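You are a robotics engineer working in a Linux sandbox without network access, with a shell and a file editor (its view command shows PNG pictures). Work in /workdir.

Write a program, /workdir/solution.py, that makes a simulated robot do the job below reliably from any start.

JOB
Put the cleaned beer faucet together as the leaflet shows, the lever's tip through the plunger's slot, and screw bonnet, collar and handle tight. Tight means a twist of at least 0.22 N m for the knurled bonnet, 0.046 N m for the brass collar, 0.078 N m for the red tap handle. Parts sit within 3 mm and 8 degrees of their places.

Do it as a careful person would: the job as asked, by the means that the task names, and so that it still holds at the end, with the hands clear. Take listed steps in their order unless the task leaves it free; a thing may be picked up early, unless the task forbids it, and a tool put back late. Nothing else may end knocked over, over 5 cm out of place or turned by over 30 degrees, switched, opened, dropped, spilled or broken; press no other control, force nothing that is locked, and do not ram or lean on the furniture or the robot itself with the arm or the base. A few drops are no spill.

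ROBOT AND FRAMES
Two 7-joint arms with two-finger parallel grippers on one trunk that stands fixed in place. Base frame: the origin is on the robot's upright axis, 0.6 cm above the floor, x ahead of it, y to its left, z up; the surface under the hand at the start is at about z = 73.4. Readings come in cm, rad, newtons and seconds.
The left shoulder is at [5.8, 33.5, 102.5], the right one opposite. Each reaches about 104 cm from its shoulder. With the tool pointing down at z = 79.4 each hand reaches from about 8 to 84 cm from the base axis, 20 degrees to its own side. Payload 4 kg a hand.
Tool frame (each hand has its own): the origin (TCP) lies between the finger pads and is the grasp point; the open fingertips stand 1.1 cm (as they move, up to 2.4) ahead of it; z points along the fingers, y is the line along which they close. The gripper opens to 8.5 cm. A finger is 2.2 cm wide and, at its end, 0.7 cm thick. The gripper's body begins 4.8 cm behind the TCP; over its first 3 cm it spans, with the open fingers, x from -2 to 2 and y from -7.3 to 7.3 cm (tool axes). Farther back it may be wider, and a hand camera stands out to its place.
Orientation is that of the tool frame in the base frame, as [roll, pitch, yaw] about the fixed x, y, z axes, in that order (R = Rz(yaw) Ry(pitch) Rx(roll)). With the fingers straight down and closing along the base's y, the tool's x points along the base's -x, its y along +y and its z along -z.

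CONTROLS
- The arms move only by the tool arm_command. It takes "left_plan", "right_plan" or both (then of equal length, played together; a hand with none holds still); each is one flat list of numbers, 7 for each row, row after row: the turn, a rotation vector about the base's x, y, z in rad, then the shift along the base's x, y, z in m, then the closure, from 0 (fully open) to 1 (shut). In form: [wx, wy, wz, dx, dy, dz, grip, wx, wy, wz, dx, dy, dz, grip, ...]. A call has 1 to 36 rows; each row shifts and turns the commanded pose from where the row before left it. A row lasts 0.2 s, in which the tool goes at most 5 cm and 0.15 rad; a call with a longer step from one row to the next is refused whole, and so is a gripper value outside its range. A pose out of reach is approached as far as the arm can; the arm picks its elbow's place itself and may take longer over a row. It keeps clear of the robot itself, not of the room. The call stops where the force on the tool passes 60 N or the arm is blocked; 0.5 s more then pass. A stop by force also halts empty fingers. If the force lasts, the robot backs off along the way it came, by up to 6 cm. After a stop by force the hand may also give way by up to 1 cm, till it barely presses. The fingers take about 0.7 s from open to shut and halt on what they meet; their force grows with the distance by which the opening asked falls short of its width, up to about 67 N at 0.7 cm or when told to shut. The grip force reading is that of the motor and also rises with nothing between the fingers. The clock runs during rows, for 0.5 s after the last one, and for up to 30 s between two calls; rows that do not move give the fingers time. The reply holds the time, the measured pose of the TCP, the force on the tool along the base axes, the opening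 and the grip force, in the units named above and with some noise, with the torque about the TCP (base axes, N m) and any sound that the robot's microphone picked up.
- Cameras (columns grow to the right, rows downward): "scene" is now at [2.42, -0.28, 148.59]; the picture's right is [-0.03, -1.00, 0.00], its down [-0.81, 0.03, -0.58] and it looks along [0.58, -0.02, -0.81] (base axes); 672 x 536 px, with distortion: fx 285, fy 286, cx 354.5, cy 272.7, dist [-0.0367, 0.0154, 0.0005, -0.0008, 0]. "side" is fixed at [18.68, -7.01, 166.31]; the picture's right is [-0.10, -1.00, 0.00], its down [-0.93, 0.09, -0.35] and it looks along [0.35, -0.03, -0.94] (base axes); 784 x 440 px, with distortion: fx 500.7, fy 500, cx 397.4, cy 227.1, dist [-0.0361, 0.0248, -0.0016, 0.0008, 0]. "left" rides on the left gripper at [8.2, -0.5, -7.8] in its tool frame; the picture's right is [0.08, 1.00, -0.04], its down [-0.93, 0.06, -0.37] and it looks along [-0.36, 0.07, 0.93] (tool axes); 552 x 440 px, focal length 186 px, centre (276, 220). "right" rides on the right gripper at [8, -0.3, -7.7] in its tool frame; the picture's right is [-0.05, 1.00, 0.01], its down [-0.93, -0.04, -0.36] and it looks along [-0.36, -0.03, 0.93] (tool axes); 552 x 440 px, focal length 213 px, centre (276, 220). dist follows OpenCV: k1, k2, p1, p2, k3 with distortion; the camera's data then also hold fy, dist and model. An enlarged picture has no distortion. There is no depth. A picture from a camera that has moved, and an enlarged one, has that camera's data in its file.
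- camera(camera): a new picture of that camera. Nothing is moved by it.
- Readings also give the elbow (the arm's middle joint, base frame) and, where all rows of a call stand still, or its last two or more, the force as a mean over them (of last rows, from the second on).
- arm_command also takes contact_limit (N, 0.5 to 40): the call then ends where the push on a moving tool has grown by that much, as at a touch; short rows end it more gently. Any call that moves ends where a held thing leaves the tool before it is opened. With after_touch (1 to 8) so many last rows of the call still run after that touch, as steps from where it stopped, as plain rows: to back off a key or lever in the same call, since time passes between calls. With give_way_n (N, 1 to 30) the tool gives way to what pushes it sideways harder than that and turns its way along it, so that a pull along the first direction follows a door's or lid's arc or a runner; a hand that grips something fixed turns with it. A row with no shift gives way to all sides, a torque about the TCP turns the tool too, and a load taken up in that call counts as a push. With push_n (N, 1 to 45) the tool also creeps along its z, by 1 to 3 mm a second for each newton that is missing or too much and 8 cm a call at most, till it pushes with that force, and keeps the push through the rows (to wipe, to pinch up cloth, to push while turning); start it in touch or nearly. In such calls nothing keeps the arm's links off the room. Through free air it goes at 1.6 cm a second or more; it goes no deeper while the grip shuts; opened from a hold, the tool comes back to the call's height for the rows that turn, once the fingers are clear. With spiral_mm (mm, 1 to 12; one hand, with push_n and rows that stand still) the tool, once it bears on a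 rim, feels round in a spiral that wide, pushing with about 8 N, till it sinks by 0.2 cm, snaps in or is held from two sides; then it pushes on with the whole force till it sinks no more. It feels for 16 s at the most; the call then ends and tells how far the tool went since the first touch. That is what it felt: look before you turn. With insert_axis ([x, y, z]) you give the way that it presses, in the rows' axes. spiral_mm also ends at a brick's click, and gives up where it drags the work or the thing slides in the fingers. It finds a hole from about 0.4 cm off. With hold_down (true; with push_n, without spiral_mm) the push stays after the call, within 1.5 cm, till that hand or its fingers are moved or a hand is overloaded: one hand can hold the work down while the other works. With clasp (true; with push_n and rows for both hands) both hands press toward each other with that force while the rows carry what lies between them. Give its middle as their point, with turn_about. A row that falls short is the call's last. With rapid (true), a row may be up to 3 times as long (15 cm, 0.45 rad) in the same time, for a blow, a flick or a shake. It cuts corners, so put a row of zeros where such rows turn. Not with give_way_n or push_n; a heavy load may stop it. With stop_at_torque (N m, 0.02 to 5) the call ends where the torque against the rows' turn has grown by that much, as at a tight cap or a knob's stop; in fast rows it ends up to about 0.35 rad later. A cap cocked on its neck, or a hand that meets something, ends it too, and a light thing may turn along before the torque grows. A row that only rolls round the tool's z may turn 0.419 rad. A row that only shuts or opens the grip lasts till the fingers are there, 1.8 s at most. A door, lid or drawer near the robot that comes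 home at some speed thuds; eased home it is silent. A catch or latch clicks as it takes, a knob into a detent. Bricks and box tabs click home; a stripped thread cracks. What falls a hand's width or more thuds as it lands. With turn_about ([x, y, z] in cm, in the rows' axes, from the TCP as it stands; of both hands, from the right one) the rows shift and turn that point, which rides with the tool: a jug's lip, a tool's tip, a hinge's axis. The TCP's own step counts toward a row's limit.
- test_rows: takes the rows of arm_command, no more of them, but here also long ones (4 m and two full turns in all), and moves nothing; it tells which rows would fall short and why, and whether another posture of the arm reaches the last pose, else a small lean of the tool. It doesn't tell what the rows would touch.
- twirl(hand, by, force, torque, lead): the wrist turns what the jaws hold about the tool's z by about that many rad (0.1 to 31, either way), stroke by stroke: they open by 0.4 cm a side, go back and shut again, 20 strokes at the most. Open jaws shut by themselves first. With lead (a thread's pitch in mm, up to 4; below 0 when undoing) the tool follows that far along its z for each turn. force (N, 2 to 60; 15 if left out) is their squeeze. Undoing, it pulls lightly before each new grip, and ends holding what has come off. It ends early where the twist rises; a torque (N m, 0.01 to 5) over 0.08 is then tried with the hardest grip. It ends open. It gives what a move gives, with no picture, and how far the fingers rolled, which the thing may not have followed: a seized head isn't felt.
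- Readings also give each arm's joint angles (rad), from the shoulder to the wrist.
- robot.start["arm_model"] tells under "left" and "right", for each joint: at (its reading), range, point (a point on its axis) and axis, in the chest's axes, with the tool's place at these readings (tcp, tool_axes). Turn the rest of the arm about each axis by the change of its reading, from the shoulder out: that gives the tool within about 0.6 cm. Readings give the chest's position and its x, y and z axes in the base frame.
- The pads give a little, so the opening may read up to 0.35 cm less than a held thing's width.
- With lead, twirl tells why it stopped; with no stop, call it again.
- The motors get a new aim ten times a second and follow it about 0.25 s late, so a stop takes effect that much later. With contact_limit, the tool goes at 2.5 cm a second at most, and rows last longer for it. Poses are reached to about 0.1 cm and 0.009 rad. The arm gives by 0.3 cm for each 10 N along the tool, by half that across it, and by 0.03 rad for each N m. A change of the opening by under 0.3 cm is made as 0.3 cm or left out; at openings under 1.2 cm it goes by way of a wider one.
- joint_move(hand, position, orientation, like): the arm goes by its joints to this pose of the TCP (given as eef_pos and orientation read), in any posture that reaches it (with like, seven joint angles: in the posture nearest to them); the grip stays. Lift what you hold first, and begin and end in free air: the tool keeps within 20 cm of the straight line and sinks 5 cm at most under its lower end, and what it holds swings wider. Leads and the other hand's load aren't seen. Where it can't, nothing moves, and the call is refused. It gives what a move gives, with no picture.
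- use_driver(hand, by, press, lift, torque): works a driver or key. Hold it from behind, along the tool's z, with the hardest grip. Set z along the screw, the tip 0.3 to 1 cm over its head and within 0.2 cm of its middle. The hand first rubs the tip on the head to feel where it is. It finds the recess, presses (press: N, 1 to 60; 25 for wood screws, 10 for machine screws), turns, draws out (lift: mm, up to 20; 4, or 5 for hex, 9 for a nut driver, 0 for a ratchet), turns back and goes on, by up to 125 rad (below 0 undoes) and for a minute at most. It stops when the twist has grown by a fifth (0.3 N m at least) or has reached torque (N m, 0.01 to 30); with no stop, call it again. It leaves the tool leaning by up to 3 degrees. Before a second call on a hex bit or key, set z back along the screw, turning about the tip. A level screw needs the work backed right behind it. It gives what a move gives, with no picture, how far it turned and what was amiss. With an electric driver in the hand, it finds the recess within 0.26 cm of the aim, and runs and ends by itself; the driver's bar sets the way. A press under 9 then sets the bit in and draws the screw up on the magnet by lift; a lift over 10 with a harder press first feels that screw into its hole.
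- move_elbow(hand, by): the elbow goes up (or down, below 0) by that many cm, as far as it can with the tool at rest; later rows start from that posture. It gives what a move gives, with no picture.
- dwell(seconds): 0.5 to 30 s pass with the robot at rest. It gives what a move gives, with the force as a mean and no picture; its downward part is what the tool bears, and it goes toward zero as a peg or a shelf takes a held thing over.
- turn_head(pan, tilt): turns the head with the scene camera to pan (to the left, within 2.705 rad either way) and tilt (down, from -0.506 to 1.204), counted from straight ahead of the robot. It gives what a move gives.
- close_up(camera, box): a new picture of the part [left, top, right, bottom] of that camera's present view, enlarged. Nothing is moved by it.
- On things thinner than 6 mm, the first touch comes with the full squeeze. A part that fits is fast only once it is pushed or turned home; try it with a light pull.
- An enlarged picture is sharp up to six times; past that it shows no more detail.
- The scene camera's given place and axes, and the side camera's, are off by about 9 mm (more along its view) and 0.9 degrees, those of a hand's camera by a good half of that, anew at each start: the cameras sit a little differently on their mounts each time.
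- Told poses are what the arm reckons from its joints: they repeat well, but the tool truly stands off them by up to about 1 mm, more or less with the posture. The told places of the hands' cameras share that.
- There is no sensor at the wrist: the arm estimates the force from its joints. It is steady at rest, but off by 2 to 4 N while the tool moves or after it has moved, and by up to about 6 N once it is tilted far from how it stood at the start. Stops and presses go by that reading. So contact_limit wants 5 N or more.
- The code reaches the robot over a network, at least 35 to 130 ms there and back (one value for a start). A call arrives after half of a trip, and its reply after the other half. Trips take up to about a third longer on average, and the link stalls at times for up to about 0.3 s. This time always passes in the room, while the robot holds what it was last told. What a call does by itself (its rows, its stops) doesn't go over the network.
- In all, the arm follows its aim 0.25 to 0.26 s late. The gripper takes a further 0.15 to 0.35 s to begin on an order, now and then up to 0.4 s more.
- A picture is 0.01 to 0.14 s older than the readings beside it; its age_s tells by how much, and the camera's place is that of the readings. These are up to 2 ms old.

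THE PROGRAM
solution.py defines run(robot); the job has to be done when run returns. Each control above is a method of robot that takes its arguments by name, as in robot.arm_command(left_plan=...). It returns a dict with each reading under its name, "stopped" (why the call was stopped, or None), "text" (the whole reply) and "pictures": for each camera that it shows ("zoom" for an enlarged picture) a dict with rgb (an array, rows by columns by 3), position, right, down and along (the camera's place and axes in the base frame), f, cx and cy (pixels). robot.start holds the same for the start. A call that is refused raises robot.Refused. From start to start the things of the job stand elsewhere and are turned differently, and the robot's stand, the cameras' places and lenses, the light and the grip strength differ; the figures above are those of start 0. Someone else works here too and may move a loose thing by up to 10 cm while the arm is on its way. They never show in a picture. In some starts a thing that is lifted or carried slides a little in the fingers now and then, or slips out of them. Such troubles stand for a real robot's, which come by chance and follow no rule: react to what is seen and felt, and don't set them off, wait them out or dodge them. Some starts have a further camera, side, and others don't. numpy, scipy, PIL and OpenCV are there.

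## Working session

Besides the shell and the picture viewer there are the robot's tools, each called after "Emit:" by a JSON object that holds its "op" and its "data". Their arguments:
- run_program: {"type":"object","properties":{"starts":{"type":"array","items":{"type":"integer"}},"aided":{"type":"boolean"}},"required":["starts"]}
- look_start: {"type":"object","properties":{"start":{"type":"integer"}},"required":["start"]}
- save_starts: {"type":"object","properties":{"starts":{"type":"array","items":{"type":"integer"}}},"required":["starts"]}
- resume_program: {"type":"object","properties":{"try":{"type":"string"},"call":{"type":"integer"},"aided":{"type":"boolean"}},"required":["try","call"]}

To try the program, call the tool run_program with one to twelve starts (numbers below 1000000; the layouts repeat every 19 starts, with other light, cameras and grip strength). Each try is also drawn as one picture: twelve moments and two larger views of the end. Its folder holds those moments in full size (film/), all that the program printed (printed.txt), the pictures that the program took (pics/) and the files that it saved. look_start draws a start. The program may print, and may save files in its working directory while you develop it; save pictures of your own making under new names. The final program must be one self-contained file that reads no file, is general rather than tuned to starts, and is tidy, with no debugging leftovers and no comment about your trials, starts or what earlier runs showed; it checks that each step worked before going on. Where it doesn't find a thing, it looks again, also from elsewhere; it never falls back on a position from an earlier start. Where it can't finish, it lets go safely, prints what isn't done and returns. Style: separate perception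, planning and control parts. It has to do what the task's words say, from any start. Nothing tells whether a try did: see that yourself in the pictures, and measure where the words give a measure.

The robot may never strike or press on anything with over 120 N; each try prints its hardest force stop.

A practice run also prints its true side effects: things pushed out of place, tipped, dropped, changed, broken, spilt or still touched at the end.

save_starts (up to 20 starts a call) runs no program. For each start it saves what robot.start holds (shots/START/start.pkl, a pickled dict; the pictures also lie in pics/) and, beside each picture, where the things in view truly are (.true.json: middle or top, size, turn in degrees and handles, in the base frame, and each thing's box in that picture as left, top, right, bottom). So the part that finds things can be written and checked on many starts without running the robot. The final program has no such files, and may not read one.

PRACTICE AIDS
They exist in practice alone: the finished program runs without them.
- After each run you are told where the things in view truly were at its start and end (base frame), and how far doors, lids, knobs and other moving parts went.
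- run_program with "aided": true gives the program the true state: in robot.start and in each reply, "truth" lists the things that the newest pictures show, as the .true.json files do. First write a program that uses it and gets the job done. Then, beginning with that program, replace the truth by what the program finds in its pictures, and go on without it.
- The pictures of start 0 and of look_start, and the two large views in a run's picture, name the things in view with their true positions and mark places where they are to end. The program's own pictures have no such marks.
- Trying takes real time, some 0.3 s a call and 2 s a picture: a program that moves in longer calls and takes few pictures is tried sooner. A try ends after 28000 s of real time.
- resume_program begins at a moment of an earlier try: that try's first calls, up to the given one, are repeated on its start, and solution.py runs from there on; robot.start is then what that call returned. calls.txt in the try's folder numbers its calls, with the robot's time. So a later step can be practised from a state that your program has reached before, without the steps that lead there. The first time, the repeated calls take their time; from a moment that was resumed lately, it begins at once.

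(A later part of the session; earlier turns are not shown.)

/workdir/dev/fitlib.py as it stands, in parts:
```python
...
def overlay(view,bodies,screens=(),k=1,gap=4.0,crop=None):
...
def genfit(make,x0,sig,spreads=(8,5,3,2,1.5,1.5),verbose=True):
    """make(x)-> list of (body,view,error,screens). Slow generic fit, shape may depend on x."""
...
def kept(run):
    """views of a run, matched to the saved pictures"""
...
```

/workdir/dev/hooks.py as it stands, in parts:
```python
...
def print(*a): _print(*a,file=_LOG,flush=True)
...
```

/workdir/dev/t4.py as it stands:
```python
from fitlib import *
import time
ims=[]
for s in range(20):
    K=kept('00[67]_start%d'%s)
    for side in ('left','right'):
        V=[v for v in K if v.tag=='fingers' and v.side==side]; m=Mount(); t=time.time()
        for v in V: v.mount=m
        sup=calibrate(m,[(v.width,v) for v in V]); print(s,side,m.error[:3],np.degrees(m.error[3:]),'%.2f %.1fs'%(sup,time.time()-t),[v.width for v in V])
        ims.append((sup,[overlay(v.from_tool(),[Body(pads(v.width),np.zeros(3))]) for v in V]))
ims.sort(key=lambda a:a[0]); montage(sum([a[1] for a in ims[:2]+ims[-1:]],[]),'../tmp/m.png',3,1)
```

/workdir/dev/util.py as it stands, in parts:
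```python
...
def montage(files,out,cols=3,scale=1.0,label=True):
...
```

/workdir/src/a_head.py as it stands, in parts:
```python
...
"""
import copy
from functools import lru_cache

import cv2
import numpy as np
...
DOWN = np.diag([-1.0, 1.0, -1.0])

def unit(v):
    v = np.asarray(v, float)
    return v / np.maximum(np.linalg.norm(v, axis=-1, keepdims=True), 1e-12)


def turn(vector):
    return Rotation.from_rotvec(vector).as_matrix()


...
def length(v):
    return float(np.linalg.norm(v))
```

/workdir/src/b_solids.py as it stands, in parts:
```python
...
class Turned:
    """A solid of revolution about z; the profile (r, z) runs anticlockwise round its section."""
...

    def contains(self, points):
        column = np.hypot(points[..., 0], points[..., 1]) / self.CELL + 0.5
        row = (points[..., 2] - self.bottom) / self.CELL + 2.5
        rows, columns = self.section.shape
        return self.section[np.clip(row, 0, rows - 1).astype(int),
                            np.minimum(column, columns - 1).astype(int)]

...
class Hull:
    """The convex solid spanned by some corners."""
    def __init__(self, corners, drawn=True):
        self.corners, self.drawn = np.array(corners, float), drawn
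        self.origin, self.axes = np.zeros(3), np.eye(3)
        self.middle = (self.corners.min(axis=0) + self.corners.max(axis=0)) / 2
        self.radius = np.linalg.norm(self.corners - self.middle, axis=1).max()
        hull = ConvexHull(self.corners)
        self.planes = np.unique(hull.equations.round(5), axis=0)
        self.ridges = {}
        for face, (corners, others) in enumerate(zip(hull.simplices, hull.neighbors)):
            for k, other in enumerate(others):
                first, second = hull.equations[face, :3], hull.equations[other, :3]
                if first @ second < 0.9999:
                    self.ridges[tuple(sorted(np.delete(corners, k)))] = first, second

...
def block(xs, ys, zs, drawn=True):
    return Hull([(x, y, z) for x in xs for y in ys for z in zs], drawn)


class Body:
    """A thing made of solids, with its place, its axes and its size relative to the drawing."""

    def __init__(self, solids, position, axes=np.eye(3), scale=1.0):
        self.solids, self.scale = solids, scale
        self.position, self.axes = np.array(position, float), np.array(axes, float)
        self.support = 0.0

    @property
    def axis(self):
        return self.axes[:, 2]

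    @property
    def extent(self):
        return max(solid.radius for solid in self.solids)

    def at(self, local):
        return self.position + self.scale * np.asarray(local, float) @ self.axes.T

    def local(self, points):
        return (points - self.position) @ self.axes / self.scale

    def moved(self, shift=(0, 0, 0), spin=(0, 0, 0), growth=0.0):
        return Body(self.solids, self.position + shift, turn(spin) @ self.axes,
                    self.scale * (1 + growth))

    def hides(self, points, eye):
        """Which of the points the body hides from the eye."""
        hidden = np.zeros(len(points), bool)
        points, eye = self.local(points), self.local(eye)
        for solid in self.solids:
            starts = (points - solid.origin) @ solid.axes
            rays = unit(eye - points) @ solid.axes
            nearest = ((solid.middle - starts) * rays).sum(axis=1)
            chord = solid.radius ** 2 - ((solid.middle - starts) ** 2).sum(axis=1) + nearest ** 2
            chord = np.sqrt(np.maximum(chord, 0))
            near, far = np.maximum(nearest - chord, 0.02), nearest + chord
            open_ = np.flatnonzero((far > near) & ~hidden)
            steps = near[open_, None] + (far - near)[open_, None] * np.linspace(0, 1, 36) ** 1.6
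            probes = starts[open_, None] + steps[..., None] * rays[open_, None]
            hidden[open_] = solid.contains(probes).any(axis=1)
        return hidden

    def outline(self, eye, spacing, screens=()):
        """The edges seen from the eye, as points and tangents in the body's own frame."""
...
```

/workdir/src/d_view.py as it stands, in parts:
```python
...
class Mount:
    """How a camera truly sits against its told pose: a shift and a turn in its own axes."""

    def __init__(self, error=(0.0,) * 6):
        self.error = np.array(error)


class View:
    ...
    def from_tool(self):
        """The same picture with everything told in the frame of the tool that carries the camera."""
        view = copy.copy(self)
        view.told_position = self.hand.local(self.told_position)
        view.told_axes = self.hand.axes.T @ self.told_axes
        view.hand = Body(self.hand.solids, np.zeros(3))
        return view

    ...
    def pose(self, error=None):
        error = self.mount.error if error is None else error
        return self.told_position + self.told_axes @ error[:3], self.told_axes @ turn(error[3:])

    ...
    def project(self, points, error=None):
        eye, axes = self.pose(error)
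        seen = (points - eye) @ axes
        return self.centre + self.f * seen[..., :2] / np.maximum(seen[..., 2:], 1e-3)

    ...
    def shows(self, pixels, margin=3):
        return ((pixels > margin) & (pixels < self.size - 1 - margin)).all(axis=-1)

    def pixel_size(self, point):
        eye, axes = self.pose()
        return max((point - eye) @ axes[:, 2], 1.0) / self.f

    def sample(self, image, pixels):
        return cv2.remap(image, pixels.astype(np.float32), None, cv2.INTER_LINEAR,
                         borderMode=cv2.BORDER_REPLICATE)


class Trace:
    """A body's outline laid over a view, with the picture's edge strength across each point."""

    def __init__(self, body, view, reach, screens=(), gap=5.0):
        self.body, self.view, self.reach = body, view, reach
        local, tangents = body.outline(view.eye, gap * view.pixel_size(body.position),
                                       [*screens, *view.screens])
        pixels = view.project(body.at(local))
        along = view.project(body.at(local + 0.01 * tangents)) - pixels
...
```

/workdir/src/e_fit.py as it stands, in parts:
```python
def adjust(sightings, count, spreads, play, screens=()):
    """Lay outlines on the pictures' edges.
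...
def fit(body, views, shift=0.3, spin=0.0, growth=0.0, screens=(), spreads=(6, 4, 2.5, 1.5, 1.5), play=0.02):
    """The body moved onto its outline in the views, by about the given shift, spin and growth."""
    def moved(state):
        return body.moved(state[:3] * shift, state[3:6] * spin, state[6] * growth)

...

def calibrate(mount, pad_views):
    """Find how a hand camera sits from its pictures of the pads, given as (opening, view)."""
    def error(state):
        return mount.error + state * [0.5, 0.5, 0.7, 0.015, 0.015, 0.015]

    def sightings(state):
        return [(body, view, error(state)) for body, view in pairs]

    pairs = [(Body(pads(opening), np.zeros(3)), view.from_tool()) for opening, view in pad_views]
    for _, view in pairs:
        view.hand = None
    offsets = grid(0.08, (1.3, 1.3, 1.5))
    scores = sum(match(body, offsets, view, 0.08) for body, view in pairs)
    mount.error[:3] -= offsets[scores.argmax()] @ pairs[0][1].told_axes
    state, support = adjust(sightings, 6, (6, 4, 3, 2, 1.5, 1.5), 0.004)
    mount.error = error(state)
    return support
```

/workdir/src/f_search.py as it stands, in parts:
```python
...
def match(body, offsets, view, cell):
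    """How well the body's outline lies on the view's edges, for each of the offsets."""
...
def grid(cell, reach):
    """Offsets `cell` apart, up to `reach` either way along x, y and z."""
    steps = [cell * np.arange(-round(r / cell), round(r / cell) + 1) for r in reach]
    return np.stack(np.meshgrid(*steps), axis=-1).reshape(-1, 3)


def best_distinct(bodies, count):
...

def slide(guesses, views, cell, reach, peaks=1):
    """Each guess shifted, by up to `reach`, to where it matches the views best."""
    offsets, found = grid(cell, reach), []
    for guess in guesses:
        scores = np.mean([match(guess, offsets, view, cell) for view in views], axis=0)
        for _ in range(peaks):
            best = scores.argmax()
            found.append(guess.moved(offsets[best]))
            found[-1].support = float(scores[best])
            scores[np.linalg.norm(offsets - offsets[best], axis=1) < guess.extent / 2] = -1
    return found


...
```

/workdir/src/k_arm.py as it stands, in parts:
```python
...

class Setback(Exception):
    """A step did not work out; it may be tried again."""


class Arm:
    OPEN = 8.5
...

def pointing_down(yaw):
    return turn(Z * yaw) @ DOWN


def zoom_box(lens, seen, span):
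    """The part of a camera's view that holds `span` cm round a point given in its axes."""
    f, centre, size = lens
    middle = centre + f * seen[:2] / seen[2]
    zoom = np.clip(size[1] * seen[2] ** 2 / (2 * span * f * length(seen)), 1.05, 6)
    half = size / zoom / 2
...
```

View /workdir/tmp/m.png

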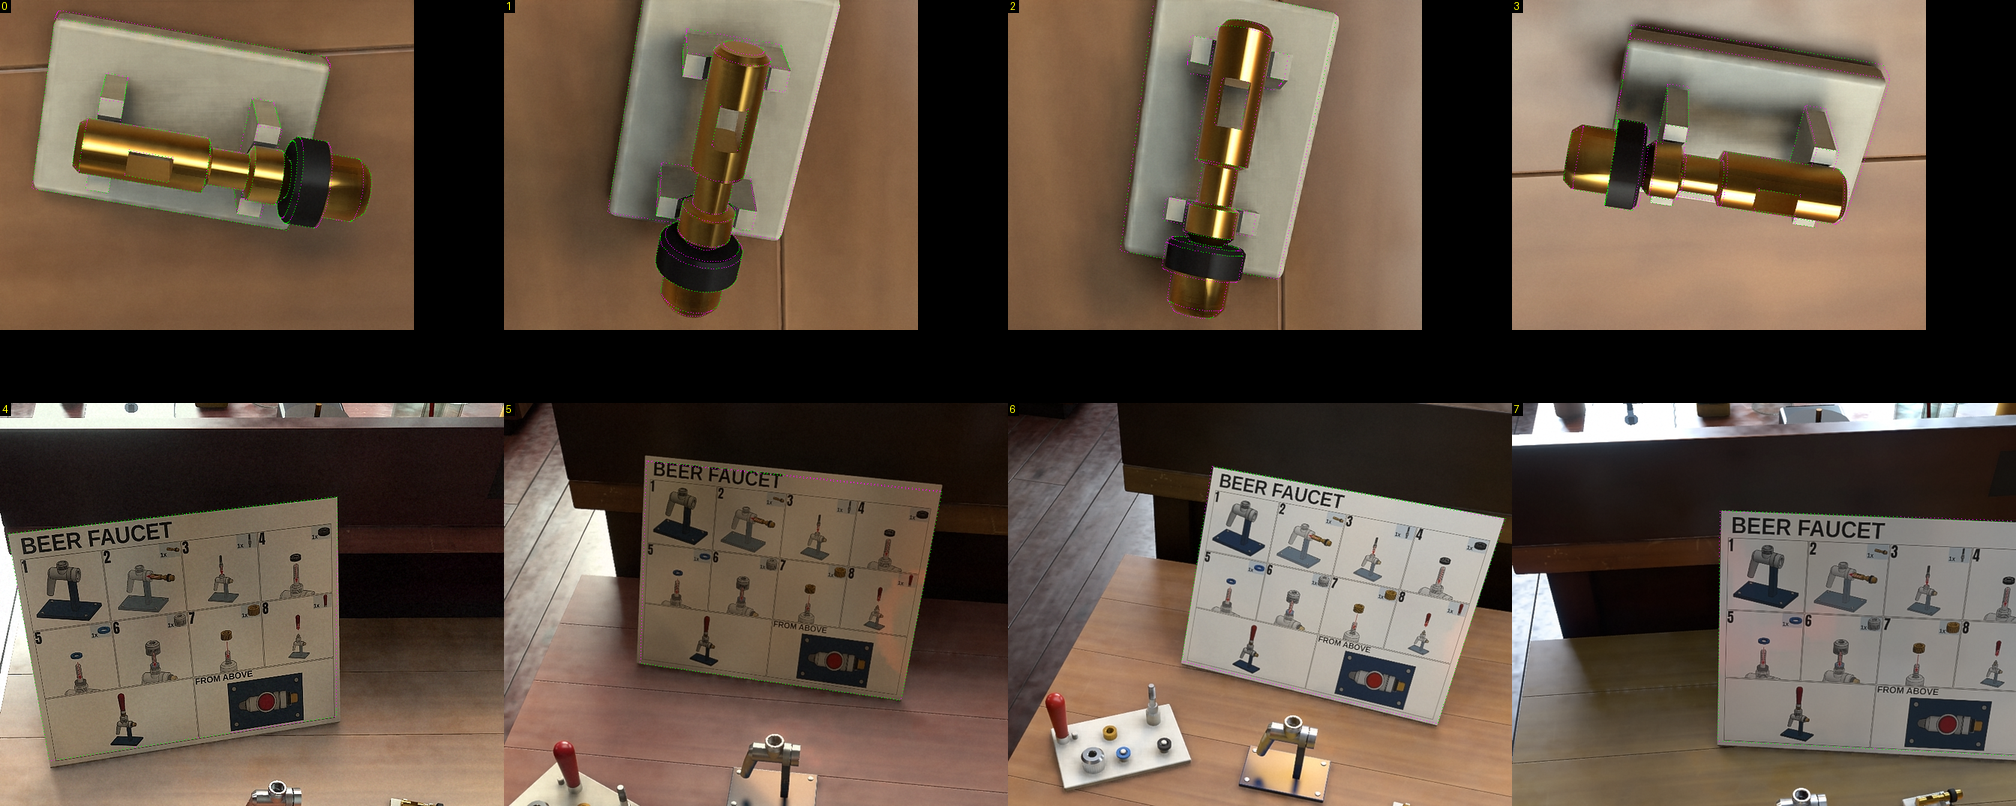

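```bash
cd /workdir; cp -r src src_old; python3 - <<'E'
import re
s=open('src/a_head.py').read()
s=s.replace("import copy\nfrom functools import lru_cache\n","import copy\nfrom dataclasses import dataclass\nfrom functools import cached_property, lru_cache\n")
s=s.replace('''def unit(v):''','''class Setback(Exception):
    """A step did not work out; it may be tried again."""


def unit(v):''')
s+='''def pointing_down(yaw):
    return turn(Z * yaw) @ DOWN


def yaws(count):
    return [turn(Z * yaw) for yaw in np.arange(count) * 2 * np.pi / count]


'''
open('src/a_head.py','w').write(s)

s=open('src/b_solids.py').read()
s=s.replace('''    def contains(self, points):
        column =''','''    @cached_property
    def skin(self):
        """Points all over the surface."""
        rings = [corner + share * side for corner, side in zip(self.profile, self.sides)
                 for share in np.linspace(0, 1, int(length(side) / 0.3) + 2, False)]
        return np.array([(r * np.cos(angle), r * np.sin(angle), z) for r, z in rings
                         for angle in np.linspace(0, 2 * np.pi, int(20 * r) + 1, False)])

    def contains(self, points):
        column =''')
s=s.replace('''        self.ridges = {}
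''','''        self.faces, self.ridges = self.corners[hull.simplices], {}
''')
s=s.replace('''    def contains(self, points):
        return (points @ self.planes[:, :3].T + self.planes[:, 3] < -0.012).all(axis=-1)
''','''    @cached_property
    def skin(self):
        """Points all over the surface."""
        count = int(np.clip(4 * self.radius, 3, 16))
        shares = np.array([(i, j, count - i - j) for i in range(count + 1) for j in range(count + 1 - i)])
        return np.unique((shares / count @ self.faces).reshape(-1, 3).round(4), axis=0)

    def gaps(self, points):
        """How far, at least, each point lies outside."""
        return (points @ self.planes[:, :3].T + self.planes[:, 3]).max(axis=-1)

    def contains(self, points):
        return self.gaps(points) < -0.012
''')
s=s.replace('''    def at(self, local):''','''    @property
    def middle(self):
        return self.at(self.solids[0].middle)

    @property
    def skins(self):
        return [self.at(solid.origin + solid.skin @ solid.axes.T) for solid in self.solids]

    @property
    def skin(self):
        return np.vstack(self.skins)

    def at(self, local):''')
s=s.replace('''    def hides(self, points, eye):''','''    def seen_from(self, frame):
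        """The same body, told in the frame of another."""
        return Body(self.solids, (self.position - frame.position) @ frame.axes,
                    frame.axes.T @ self.axes, self.scale)

    def riding(self, frame):
        """A body that was told in the frame of another, told in the base frame."""
        return Body(self.solids, frame.position + frame.axes @ self.position,
                    frame.axes @ self.axes, self.scale)

    def hides(self, points, eye):''')
s+='''def pose(position, axes):
    return Body([], position, axes)


'''
open('src/b_solids.py','w').write(s)
E
cat > src/c_kit.py <<'E'
# The kit as drawn; each kit is some percent larger or smaller, which is measured.
# A part has its origin at the foot, the end that goes on first, and z along its axis.
# The faucet has its origin where bore and neck cross, and x along the bore to the rear.

ALONG_X, UPSIDE_DOWN = turn(Y * np.pi / 2), turn(Y * np.pi)
FAUCET_HEIGHT, PLATE_TOP, NECK_TOP, REAR_FACE = 7.79, -7.15, 2.21, 3.09
BALL_MIDDLE, STEM_TOP = 1.84, 5.87
BOARD_TOP, SOCKET_FLOOR, PEG_SHOULDER = 0.8, 1.0, 1.8
SOCKET, HANDLE_PEG = (5.43, 2.78, BOARD_TOP), (-5.43, 2.78, BOARD_TOP)
WASHER_PEGS = (5.43, -2.78, BOARD_TOP), (0, -2.78, BOARD_TOP)
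NOSE_ON_REST = (-2.19, 0, 2.46)


def ring(inner, outer, height):
    return [Turned([(inner, 0), (outer, 0), (outer, height), (inner, height)])]


def stud(radius, height, origin):
    return Turned([(0, 0), (radius, 0), (radius, height), (0, height)], origin)


def looks_black(red, green, blue):
    return (np.maximum(red, blue) < 1.45 * np.minimum(red, blue)) & (green < 0.8)


def looks_blue(red, green, blue):
    return blue > 1.3 * red


def looks_red(red, green, blue):
    return red > 1.7 * green


def looks_brass(red, green, blue):
    return (green > 1.2 * blue) & (red < 1.7 * green)


def looks_steel(red, green, blue):
    return np.maximum(red, blue) < 1.8 * np.minimum(red, blue)


@dataclass(frozen=True, eq=False)
class Part:
    name: str
    solids: list
    looks: callable      # tells which colours can be this part's
    width: float         # between the pads
    hold: float          # from the foot to the point that the pads close on
    depth: float         # how far the fingertips reach past that point
    mouth: float         # where, on its way in, the foot meets the faucet
    seat: float          # where the foot comes to rest
    tight: float = None  # where the foot is once screwed down
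    torque: float = 0.0  # N m, well above what counts as tight
    keyed: bool = False  # fits only two ways round its axis

    @property
    def height(self):
        return self.solids[0].profile[:, 1].max()


PLUNGER = Part("valve plunger", [
    Turned([(0, 0), (0.415, 0), (0.592, 0.16), (0.592, 2.792), (0.393, 2.839), (0.393, 3.693),
            (0.592, 3.775), (0.592, 4.395), (0.407, 4.6), (0.842, 4.6), (0.941, 4.707),
            (0.941, 5.319), (0.69, 5.319), (0.69, 6.07), (0.51, 6.3), (0, 6.3)]),
    block((-0.52, 0.52), (-0.29, 0.29), (1.13, 2.05))],
    looks_brass, width=1.88, hold=5.9, depth=1.0, mouth=REAR_FACE, seat=-1.62, keyed=True)
LEVER = Part("ball lever", [
    Turned([(0, 1.73), (0.615, 1.73), (0.705, 1.95), (0.705, 2.755), (0.615, 2.98), (0.44, 2.98),
            (0.44, 6.29), (0.362, 6.38), (0, 6.38)]),
    Hull([(sx * x, sy * y, z) for x, y, z in ((0.25, 0.14, 0), (0.37, 0.22, 0.3), (0.37, 0.22, 1.8))
          for sx in (-1, 1) for sy in (-1, 1)])],
    looks_steel, width=0.88, hold=5.2, depth=1.4, mouth=NECK_TOP, seat=-0.51, keyed=True)
BLACK_WASHER = Part("black ball washer", ring(0.58, 0.941, 0.5), looks_black,
                    width=1.88, hold=0.25, depth=0.7, mouth=STEM_TOP, seat=2.39)
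BLUE_WASHER = Part("blue friction washer", ring(0.58, 0.941, 0.3), looks_blue,
                   width=1.88, hold=0.15, depth=0.65, mouth=STEM_TOP, seat=2.89)
BONNET = Part("knurled bonnet", [
    Turned([(1.15, 0), (1.48, 0), (1.48, 1.93), (1.195, 2.25), (0.608, 2.25), (0.57, 2.2),
            (0.57, 1.9), (1.15, 1.9)])],
    looks_steel, width=2.96, hold=1.25, depth=0.9, mouth=STEM_TOP, seat=1.65, tight=1.29, torque=0.65)
COLLAR = Part("brass collar", ring(0.551, 0.943, 1.0), looks_brass,
              width=1.88, hold=0.6, depth=0.42, mouth=STEM_TOP, seat=4.48, tight=3.88, torque=0.18)
HANDLE = Part("red tap handle", [
    Turned([(0, 0), (0.81, 0), (0.81, 1.21), (0.79, 1.22), (1.235, 6.9), (1.215, 7.3), (1.12, 7.57),
            (0.96, 7.79), (0.74, 7.94), (0.45, 8.03), (0, 8.05)])],
    looks_red, width=2.46, hold=6.9, depth=1.9, mouth=STEM_TOP, seat=5.44, tight=4.88, torque=0.26)
PARTS = PLUNGER, LEVER, BLACK_WASHER, BLUE_WASHER, BONNET, COLLAR, HANDLE
WASHERS = BLACK_WASHER, BLUE_WASHER

FAUCET = [
    block((-5.42, 5.42), (-3.41, 3.41), (-FAUCET_HEIGHT, PLATE_TOP)),
    block((1.01, 1.97), (-0.91, 0.91), (PLATE_TOP, -1)),
    *(stud(0.31, 0.22, (x, y, PLATE_TOP)) for x in (-4.55, 4.55) for y in (-2.565, 2.565)),
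    Turned([(0, -2.965), (0.7, -2.965), (1.103, -2.47), (1.103, 1.113), (1.342, 1.113),
            (1.342, 1.911), (1.103, 1.911), (1.103, 1.99), (1.303, 2.1), (1.303, REAR_FACE),
            (0.8, REAR_FACE), (0.66, 2.94), (0.66, -2), (0, -2)], axes=ALONG_X),
    Turned([(0.735, 0.9), (1.05, 0.9), (1.05, 2.15), (1.02, NECK_TOP), (0.827, NECK_TOP),
            (0.735, 2.11)]),
    Hull([(x + dx, y, z) for x, z in ((-2.2, -0.5), (-4.0, -4.4)) for dx in (-0.7, 0.7)
          for y in (-0.7, 0.7)], drawn=False)]
STEM = [Turned(LEVER.solids[0].profile, Z * (LEVER.seat - BALL_MIDDLE))]
BOARD = [block((-8.39, 8.39), (-5.44, 5.44), (0, BOARD_TOP)),
         Turned([(0.7, 0), (0.985, 0), (0.985, 2.0), (0.7, 2.0)], SOCKET),
         stud(0.37, 1.0, HANDLE_PEG),
         *(Turned([(0, 0), (0.65, 0), (0.65, 1), (0.37, 1), (0.37, 1.7), (0, 1.7)], peg)
           for peg in WASHER_PEGS)]
LOADED_BOARD = BOARD + [stud(0.941, 0.4, (x, y, PEG_SHOULDER)) for x, y, _ in WASHER_PEGS]
REST = [block((-3.18, 3.18), (-2.17, 2.17), (0, 0.62)),
        *(block((x - 0.25, x + 0.25), (-1.08, 1.08), (0.62, 2.33)) for x in (-1.59, 1.83))]
LOADED_REST = REST + [Turned(PLUNGER.solids[0].profile, NOSE_ON_REST, ALONG_X)]
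LEAFLET = [Hull([(x, y + back, z) for x in (-21.3, 21.3) for y, z in ((0, 0), (13.6, 26.8))
                 for back in (0, 0.3)])]


def fingertip_reach(opening):
    """How far the fingertips stand ahead of the TCP; the fingers swing on links."""
    return 2.4 - 5.715 + np.sqrt(5.715 ** 2 - ((opening - 1.182) / 2) ** 2)


@lru_cache(maxsize=64)
def pads(opening):
    """The two finger pads, in the tool's frame."""
    corner = np.linspace(0, np.pi / 2, 7)
    rim = [(1.1, -3.742), *zip(0.604 + 0.496 * np.cos(corner), 0.496 * (np.sin(corner) - 1))]
    return [Hull([(sx * x, sy * (opening / 2 + y), fingertip_reach(opening) + z)
                  for x, z in rim for sx in (-1, 1) for y in (-0.005, 0.653)]) for sy in (-1, 1)]


@lru_cache(maxsize=64)
def gripper(opening):
    """The hand as coarse solids in the tool's frame; the first four are the fingers."""
    inner, tip = opening / 2, fingertip_reach(opening)
    sections = ((1.1, [(inner, tip), (inner + 0.66, tip), (inner, tip - 3.8), (inner + 0.66, tip - 3.8)]),
                (0.8, [(inner + 0.5, tip - 0.55), (inner + 1.0, tip - 0.55), (inner + 1.4, tip - 1.3),
                       (inner + 0.5, tip - 4), (inner + 1.45, tip - 4)]),
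                (1.4, [(inner + 0.2, tip - 3.8), (inner + 1.5, tip - 3.3), (inner + 3.1, tip - 4.6),
                       (6.2 + 0.13 * opening, -6.2), (6.2 + 0.13 * opening, -9), (1, -9)]),
                (2.0, [(inner + 0.2, tip - 3.9), (inner + 1.4, tip - 3.9), (0.7, -8), (2.2, -8)]))
    links = [Hull([(x, side * y, z) for y, z in section for x in (-half, half)])
             for half, section in sections for side in (-1, 1)]
    return links + [block((-3.1, 3.1), (-4.3, 4.3), (-14, -6.3)), block((-4.6, 4.6), (-4.6, 4.6), (-36, -14))]


HAND_CAMERA = block((3, 9.6), (-1.8, 1.8), (-11, -6.8))


E
python3 - <<'E'
s=open('/workdir/src/d_view.py').read()
s=s.replace('''class Trace:''','''    def colours(self, body, screens):
        """The colours seen on a body, against the brightness of what lies round it."""
        points = body.skins[0]
        for screen in (body, *screens, *self.screens):
            points = points[~screen.hides(points, self.eye)]
        pixels = self.project(points)
        pixels = pixels[self.shows(pixels)]
        if len(pixels) < 4:
            return np.zeros((0, 3))
        around = self.sample(self.tone, (3 * pixels - 2 * pixels.mean(axis=0))[None])[0] ** 2
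        return self.sample(self.tone, pixels[None])[0] ** 2 / np.percentile(around[:, 1], 70)


class Trace:''').replace('''borderMode=cv2.BORDER_REPLICATE)


    def colours''','''borderMode=cv2.BORDER_REPLICATE)

    def colours''')
open('/workdir/src/d_view.py','w').write(s)
s=open('/workdir/src/e_fit.py').read()
s=s[:s.index('def calibrate')]+'''def calibrate(mount, pad_views):
    """Find how a hand camera sits from its pictures of the pads, given as (opening, view)."""
    def sightings(state):
        return [(Body([pad], Y * side * 0.02 * wider), view, mount.error + state[:6] * Mount.SPREAD)
                for (opening, view), wider in zip(pad_views, state[6:])
                for pad, side in zip(pads(opening), (-1, 1))]

    pad_views = [(opening, view.from_tool()) for opening, view in pad_views]
    for _, view in pad_views:
        view.hand = None
    offsets = grid(0.08, (1.6, 1.6, 2.0))
    scores = sum(match(Body(pads(opening), np.zeros(3)), offsets, view, 0.08) for opening, view in pad_views)
    mount.error[:3] -= offsets[scores.argmax()] @ pad_views[0][1].told_axes
    state, support = adjust(sightings, 6 + len(pad_views), (6, 4, 3, 2, 1.5, 1.5), 0.002)
    mount.error += state[:6] * Mount.SPREAD
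    return support


def register(view, seen, known):
    """Correct a camera's mount so that a body it has seen lies where it is known to be."""
    def sightings(state):
        return [(known, view, view.mount.error + 1.6 * state * Mount.SPREAD)]

    eye, axes = view.pose()
    miss = known.position - eye - (seen.position - eye) * known.scale / seen.scale
    swing = 0.6 * np.cross(known.position - eye, miss) / length(known.position - eye) ** 2
    view.mount.error += np.r_[(miss - np.cross(swing, known.position - eye)) @ axes, swing @ axes]
    state, _ = adjust(sightings, 6, (6, 4, 2.5, 1.5, 1.5), 0.002)
    view.mount.error += 1.6 * state * Mount.SPREAD


'''
open('/workdir/src/e_fit.py','w').write(s)
s=open('/workdir/src/d_view.py').read()
s=s.replace('''a shift and a turn in its own axes."""
''','''a shift and a turn in its own axes."""

    SPREAD = np.array([0.5, 0.5, 0.7, 0.01, 0.01, 0.01])
''')
open('/workdir/src/d_view.py','w').write(s)
s=open('/workdir/src/f_search.py').read()
s=s[:s.index('def slide')]+'''def slide(guesses, views, cell, reach, ground, peaks=1):
    """Each guess shifted, by up to `reach` and along the ground, to where it matches the views best."""
    found = []
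    for guess in guesses:
        offsets = grid(cell, reach)
        if ground:
            offsets[:, 2] += ground(guess.middle + offsets) - ground(guess.middle)
        scores = np.mean([match(guess, offsets, view, cell) for view in views], axis=0)
        for _ in range(peaks):
            best = scores.argmax()
            if scores[best] > -1:
                found.append(guess.moved(offsets[best]))
                found[-1].support = float(scores[best])
                scores[np.linalg.norm(offsets - offsets[best], axis=1) < guess.extent / 2] = -1
    return found


def search(guesses, views, cell, reach, spin=(0, 0, 0), growth=0.0, count=4, screens=(), ground=None):
    """The best few placings of the guesses, from coarse to fine, each fitted to its outline.

    `spin` is the turn from one guess to the next, and `growth` how far their size may be off.
    """
    free, spin = np.sign(reach), np.array(spin, float)
    beam = best_distinct(slide(guesses, views, cell, reach, ground, max(3, 5 * count // len(guesses))), 5 * count)
    variants = [body.moved(spin=spin * share, growth=more) for body in beam
                for share in ((-1 / 3, 0, 1 / 3) if spin.any() else (0,)) for more in {-growth, 0, growth}]
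    beam = best_distinct(slide(variants, views, cell / 2.5, 1.6 * cell * free, ground), count)
    first = max(cell / 2.5 / views[0].pixel_size(beam[0].position), 2)
    spreads = np.geomspace(first, 1.5, 4)
    return best_distinct([fit(body, views, cell * free, spin / 2, growth / 2, screens, spreads)
                          for body in beam], count)


'''
open('/workdir/src/f_search.py','w').write(s)
E
cd dev; python3 t4.py | awk '{print $1,$2,$(NF-4)}' | tr '\n' ';'; python3 - <<'E'
from fitlib import *
K=kept('008_start0'); V=[v for v in K if v.tag=='faucet']
F=Body(FAUCET,[57.2,-12.98,81.14],turn(Z*-1.558)); FAUCET[-1].drawn=True
V2=[v for v in kept('006_start3') if v.tag=='survey'][1]
b=search([Body(FAUCET,[58,-28,74+FAUCET_HEIGHT],turn(Z*-1.78))],[V2],.5,(3,3,0),Z*.15,.04)[0]
montage([overlay(V[i],[F]) for i in (1,4,8,10)]+[overlay(V2,[b],k=3,crop=10)],'../tmp/m.png',5,.7)
E
```

```text
0 left 0.82;0 right 0.85;1 left 0.85;1 right 0.85;2 left 0.77;2 right 0.86;3 left 0.72;3 right 0.83;4 left 0.83;4 right 0.87;5 left 0.78;5 right 0.86;6 left 0.80;6 right 0.80;7 left 0.83;7 right 0.79;8 left 0.85;8 right 0.85;9 left 0.77;9 right 0.85;10 left 0.83;10 right 0.85;11 left 0.75;11 right 0.83;12 left 0.86;12 right 0.80;13 left 0.82;13 right 0.83;14 left 0.72;14 right 0.74;15 left 0.77;15 right 0.90;16 left 0.81;16 right 0.89;17 left 0.80;17 right 0.88;18 left 0.81;18 right 0.84;19 left 0.79;19 right 0.91;
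```

View /workdir/tmp/m.png

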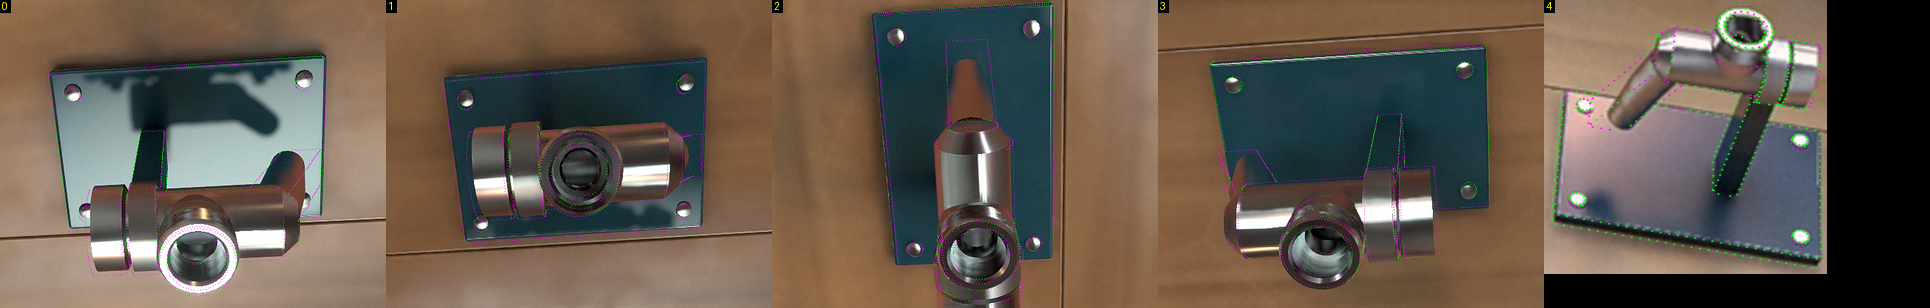

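```bash
cd /workdir/dev; export OMP_NUM_THREADS=1; python3 - <<'E'
from fitlib import *
K=kept('008_start0'); V=[v for v in K if v.tag=='faucet']
F0=Body(FAUCET[:-1],[57.2,-12.98,81.14],turn(Z*-1.558))
V=[V[i] for i in (1,2,4,8,10,11)]
Fs=[fit(F0,[v],.2,Z*.02) for v in V]; print([(f.position,round(f.support,2)) for f in Fs])
def sp(x): return [Turned([(0,0),(x[3],0),(x[4],3.4),(0,3.4)],(x[0],0,x[1]),turn(Y*x[2]))]
def make(x):
    S=sp(x); return [(Body(S,f.position,f.axes),v,v.mount.error,[f]) for v,f in zip(V,Fs)]
x,s=genfit(make,[-3.45,-3.9,.42,.55,.75],[.3,.3,.1,.1,.1],spreads=(12,8,5,3,2,1.5)); print(x,s)
montage([overlay(v,[b,f[0]]) for b,v,e,f in make(x)],'../tmp/m.png',6,.6)
E
```

```text
[(array([ 57.166, -12.959,  81.027]), 0.7), (array([ 57.123, -13.01 ,  81.116]), 0.67), (array([ 57.097, -12.923,  81.158]), 0.74), (array([ 57.12 , -12.899,  81.235]), 0.77), (array([ 57.194, -12.955,  81.203]), 0.65), (array([ 57.172, -12.917,  81.203]), 0.58)]
12 n 284 inl 0.146 rms 2.927
8 n 304 inl 0.208 rms 1.938
5 n 327 inl 0.255 rms 1.175
3 n 329 inl 0.261 rms 0.751
2 n 326 inl 0.261 rms 0.539
1.5 n 323 inl 0.25 rms 0.387
[-3.61  -3.893  0.42   0.577  0.805] [0.019 0.04  0.1   0.02  0.025]
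```

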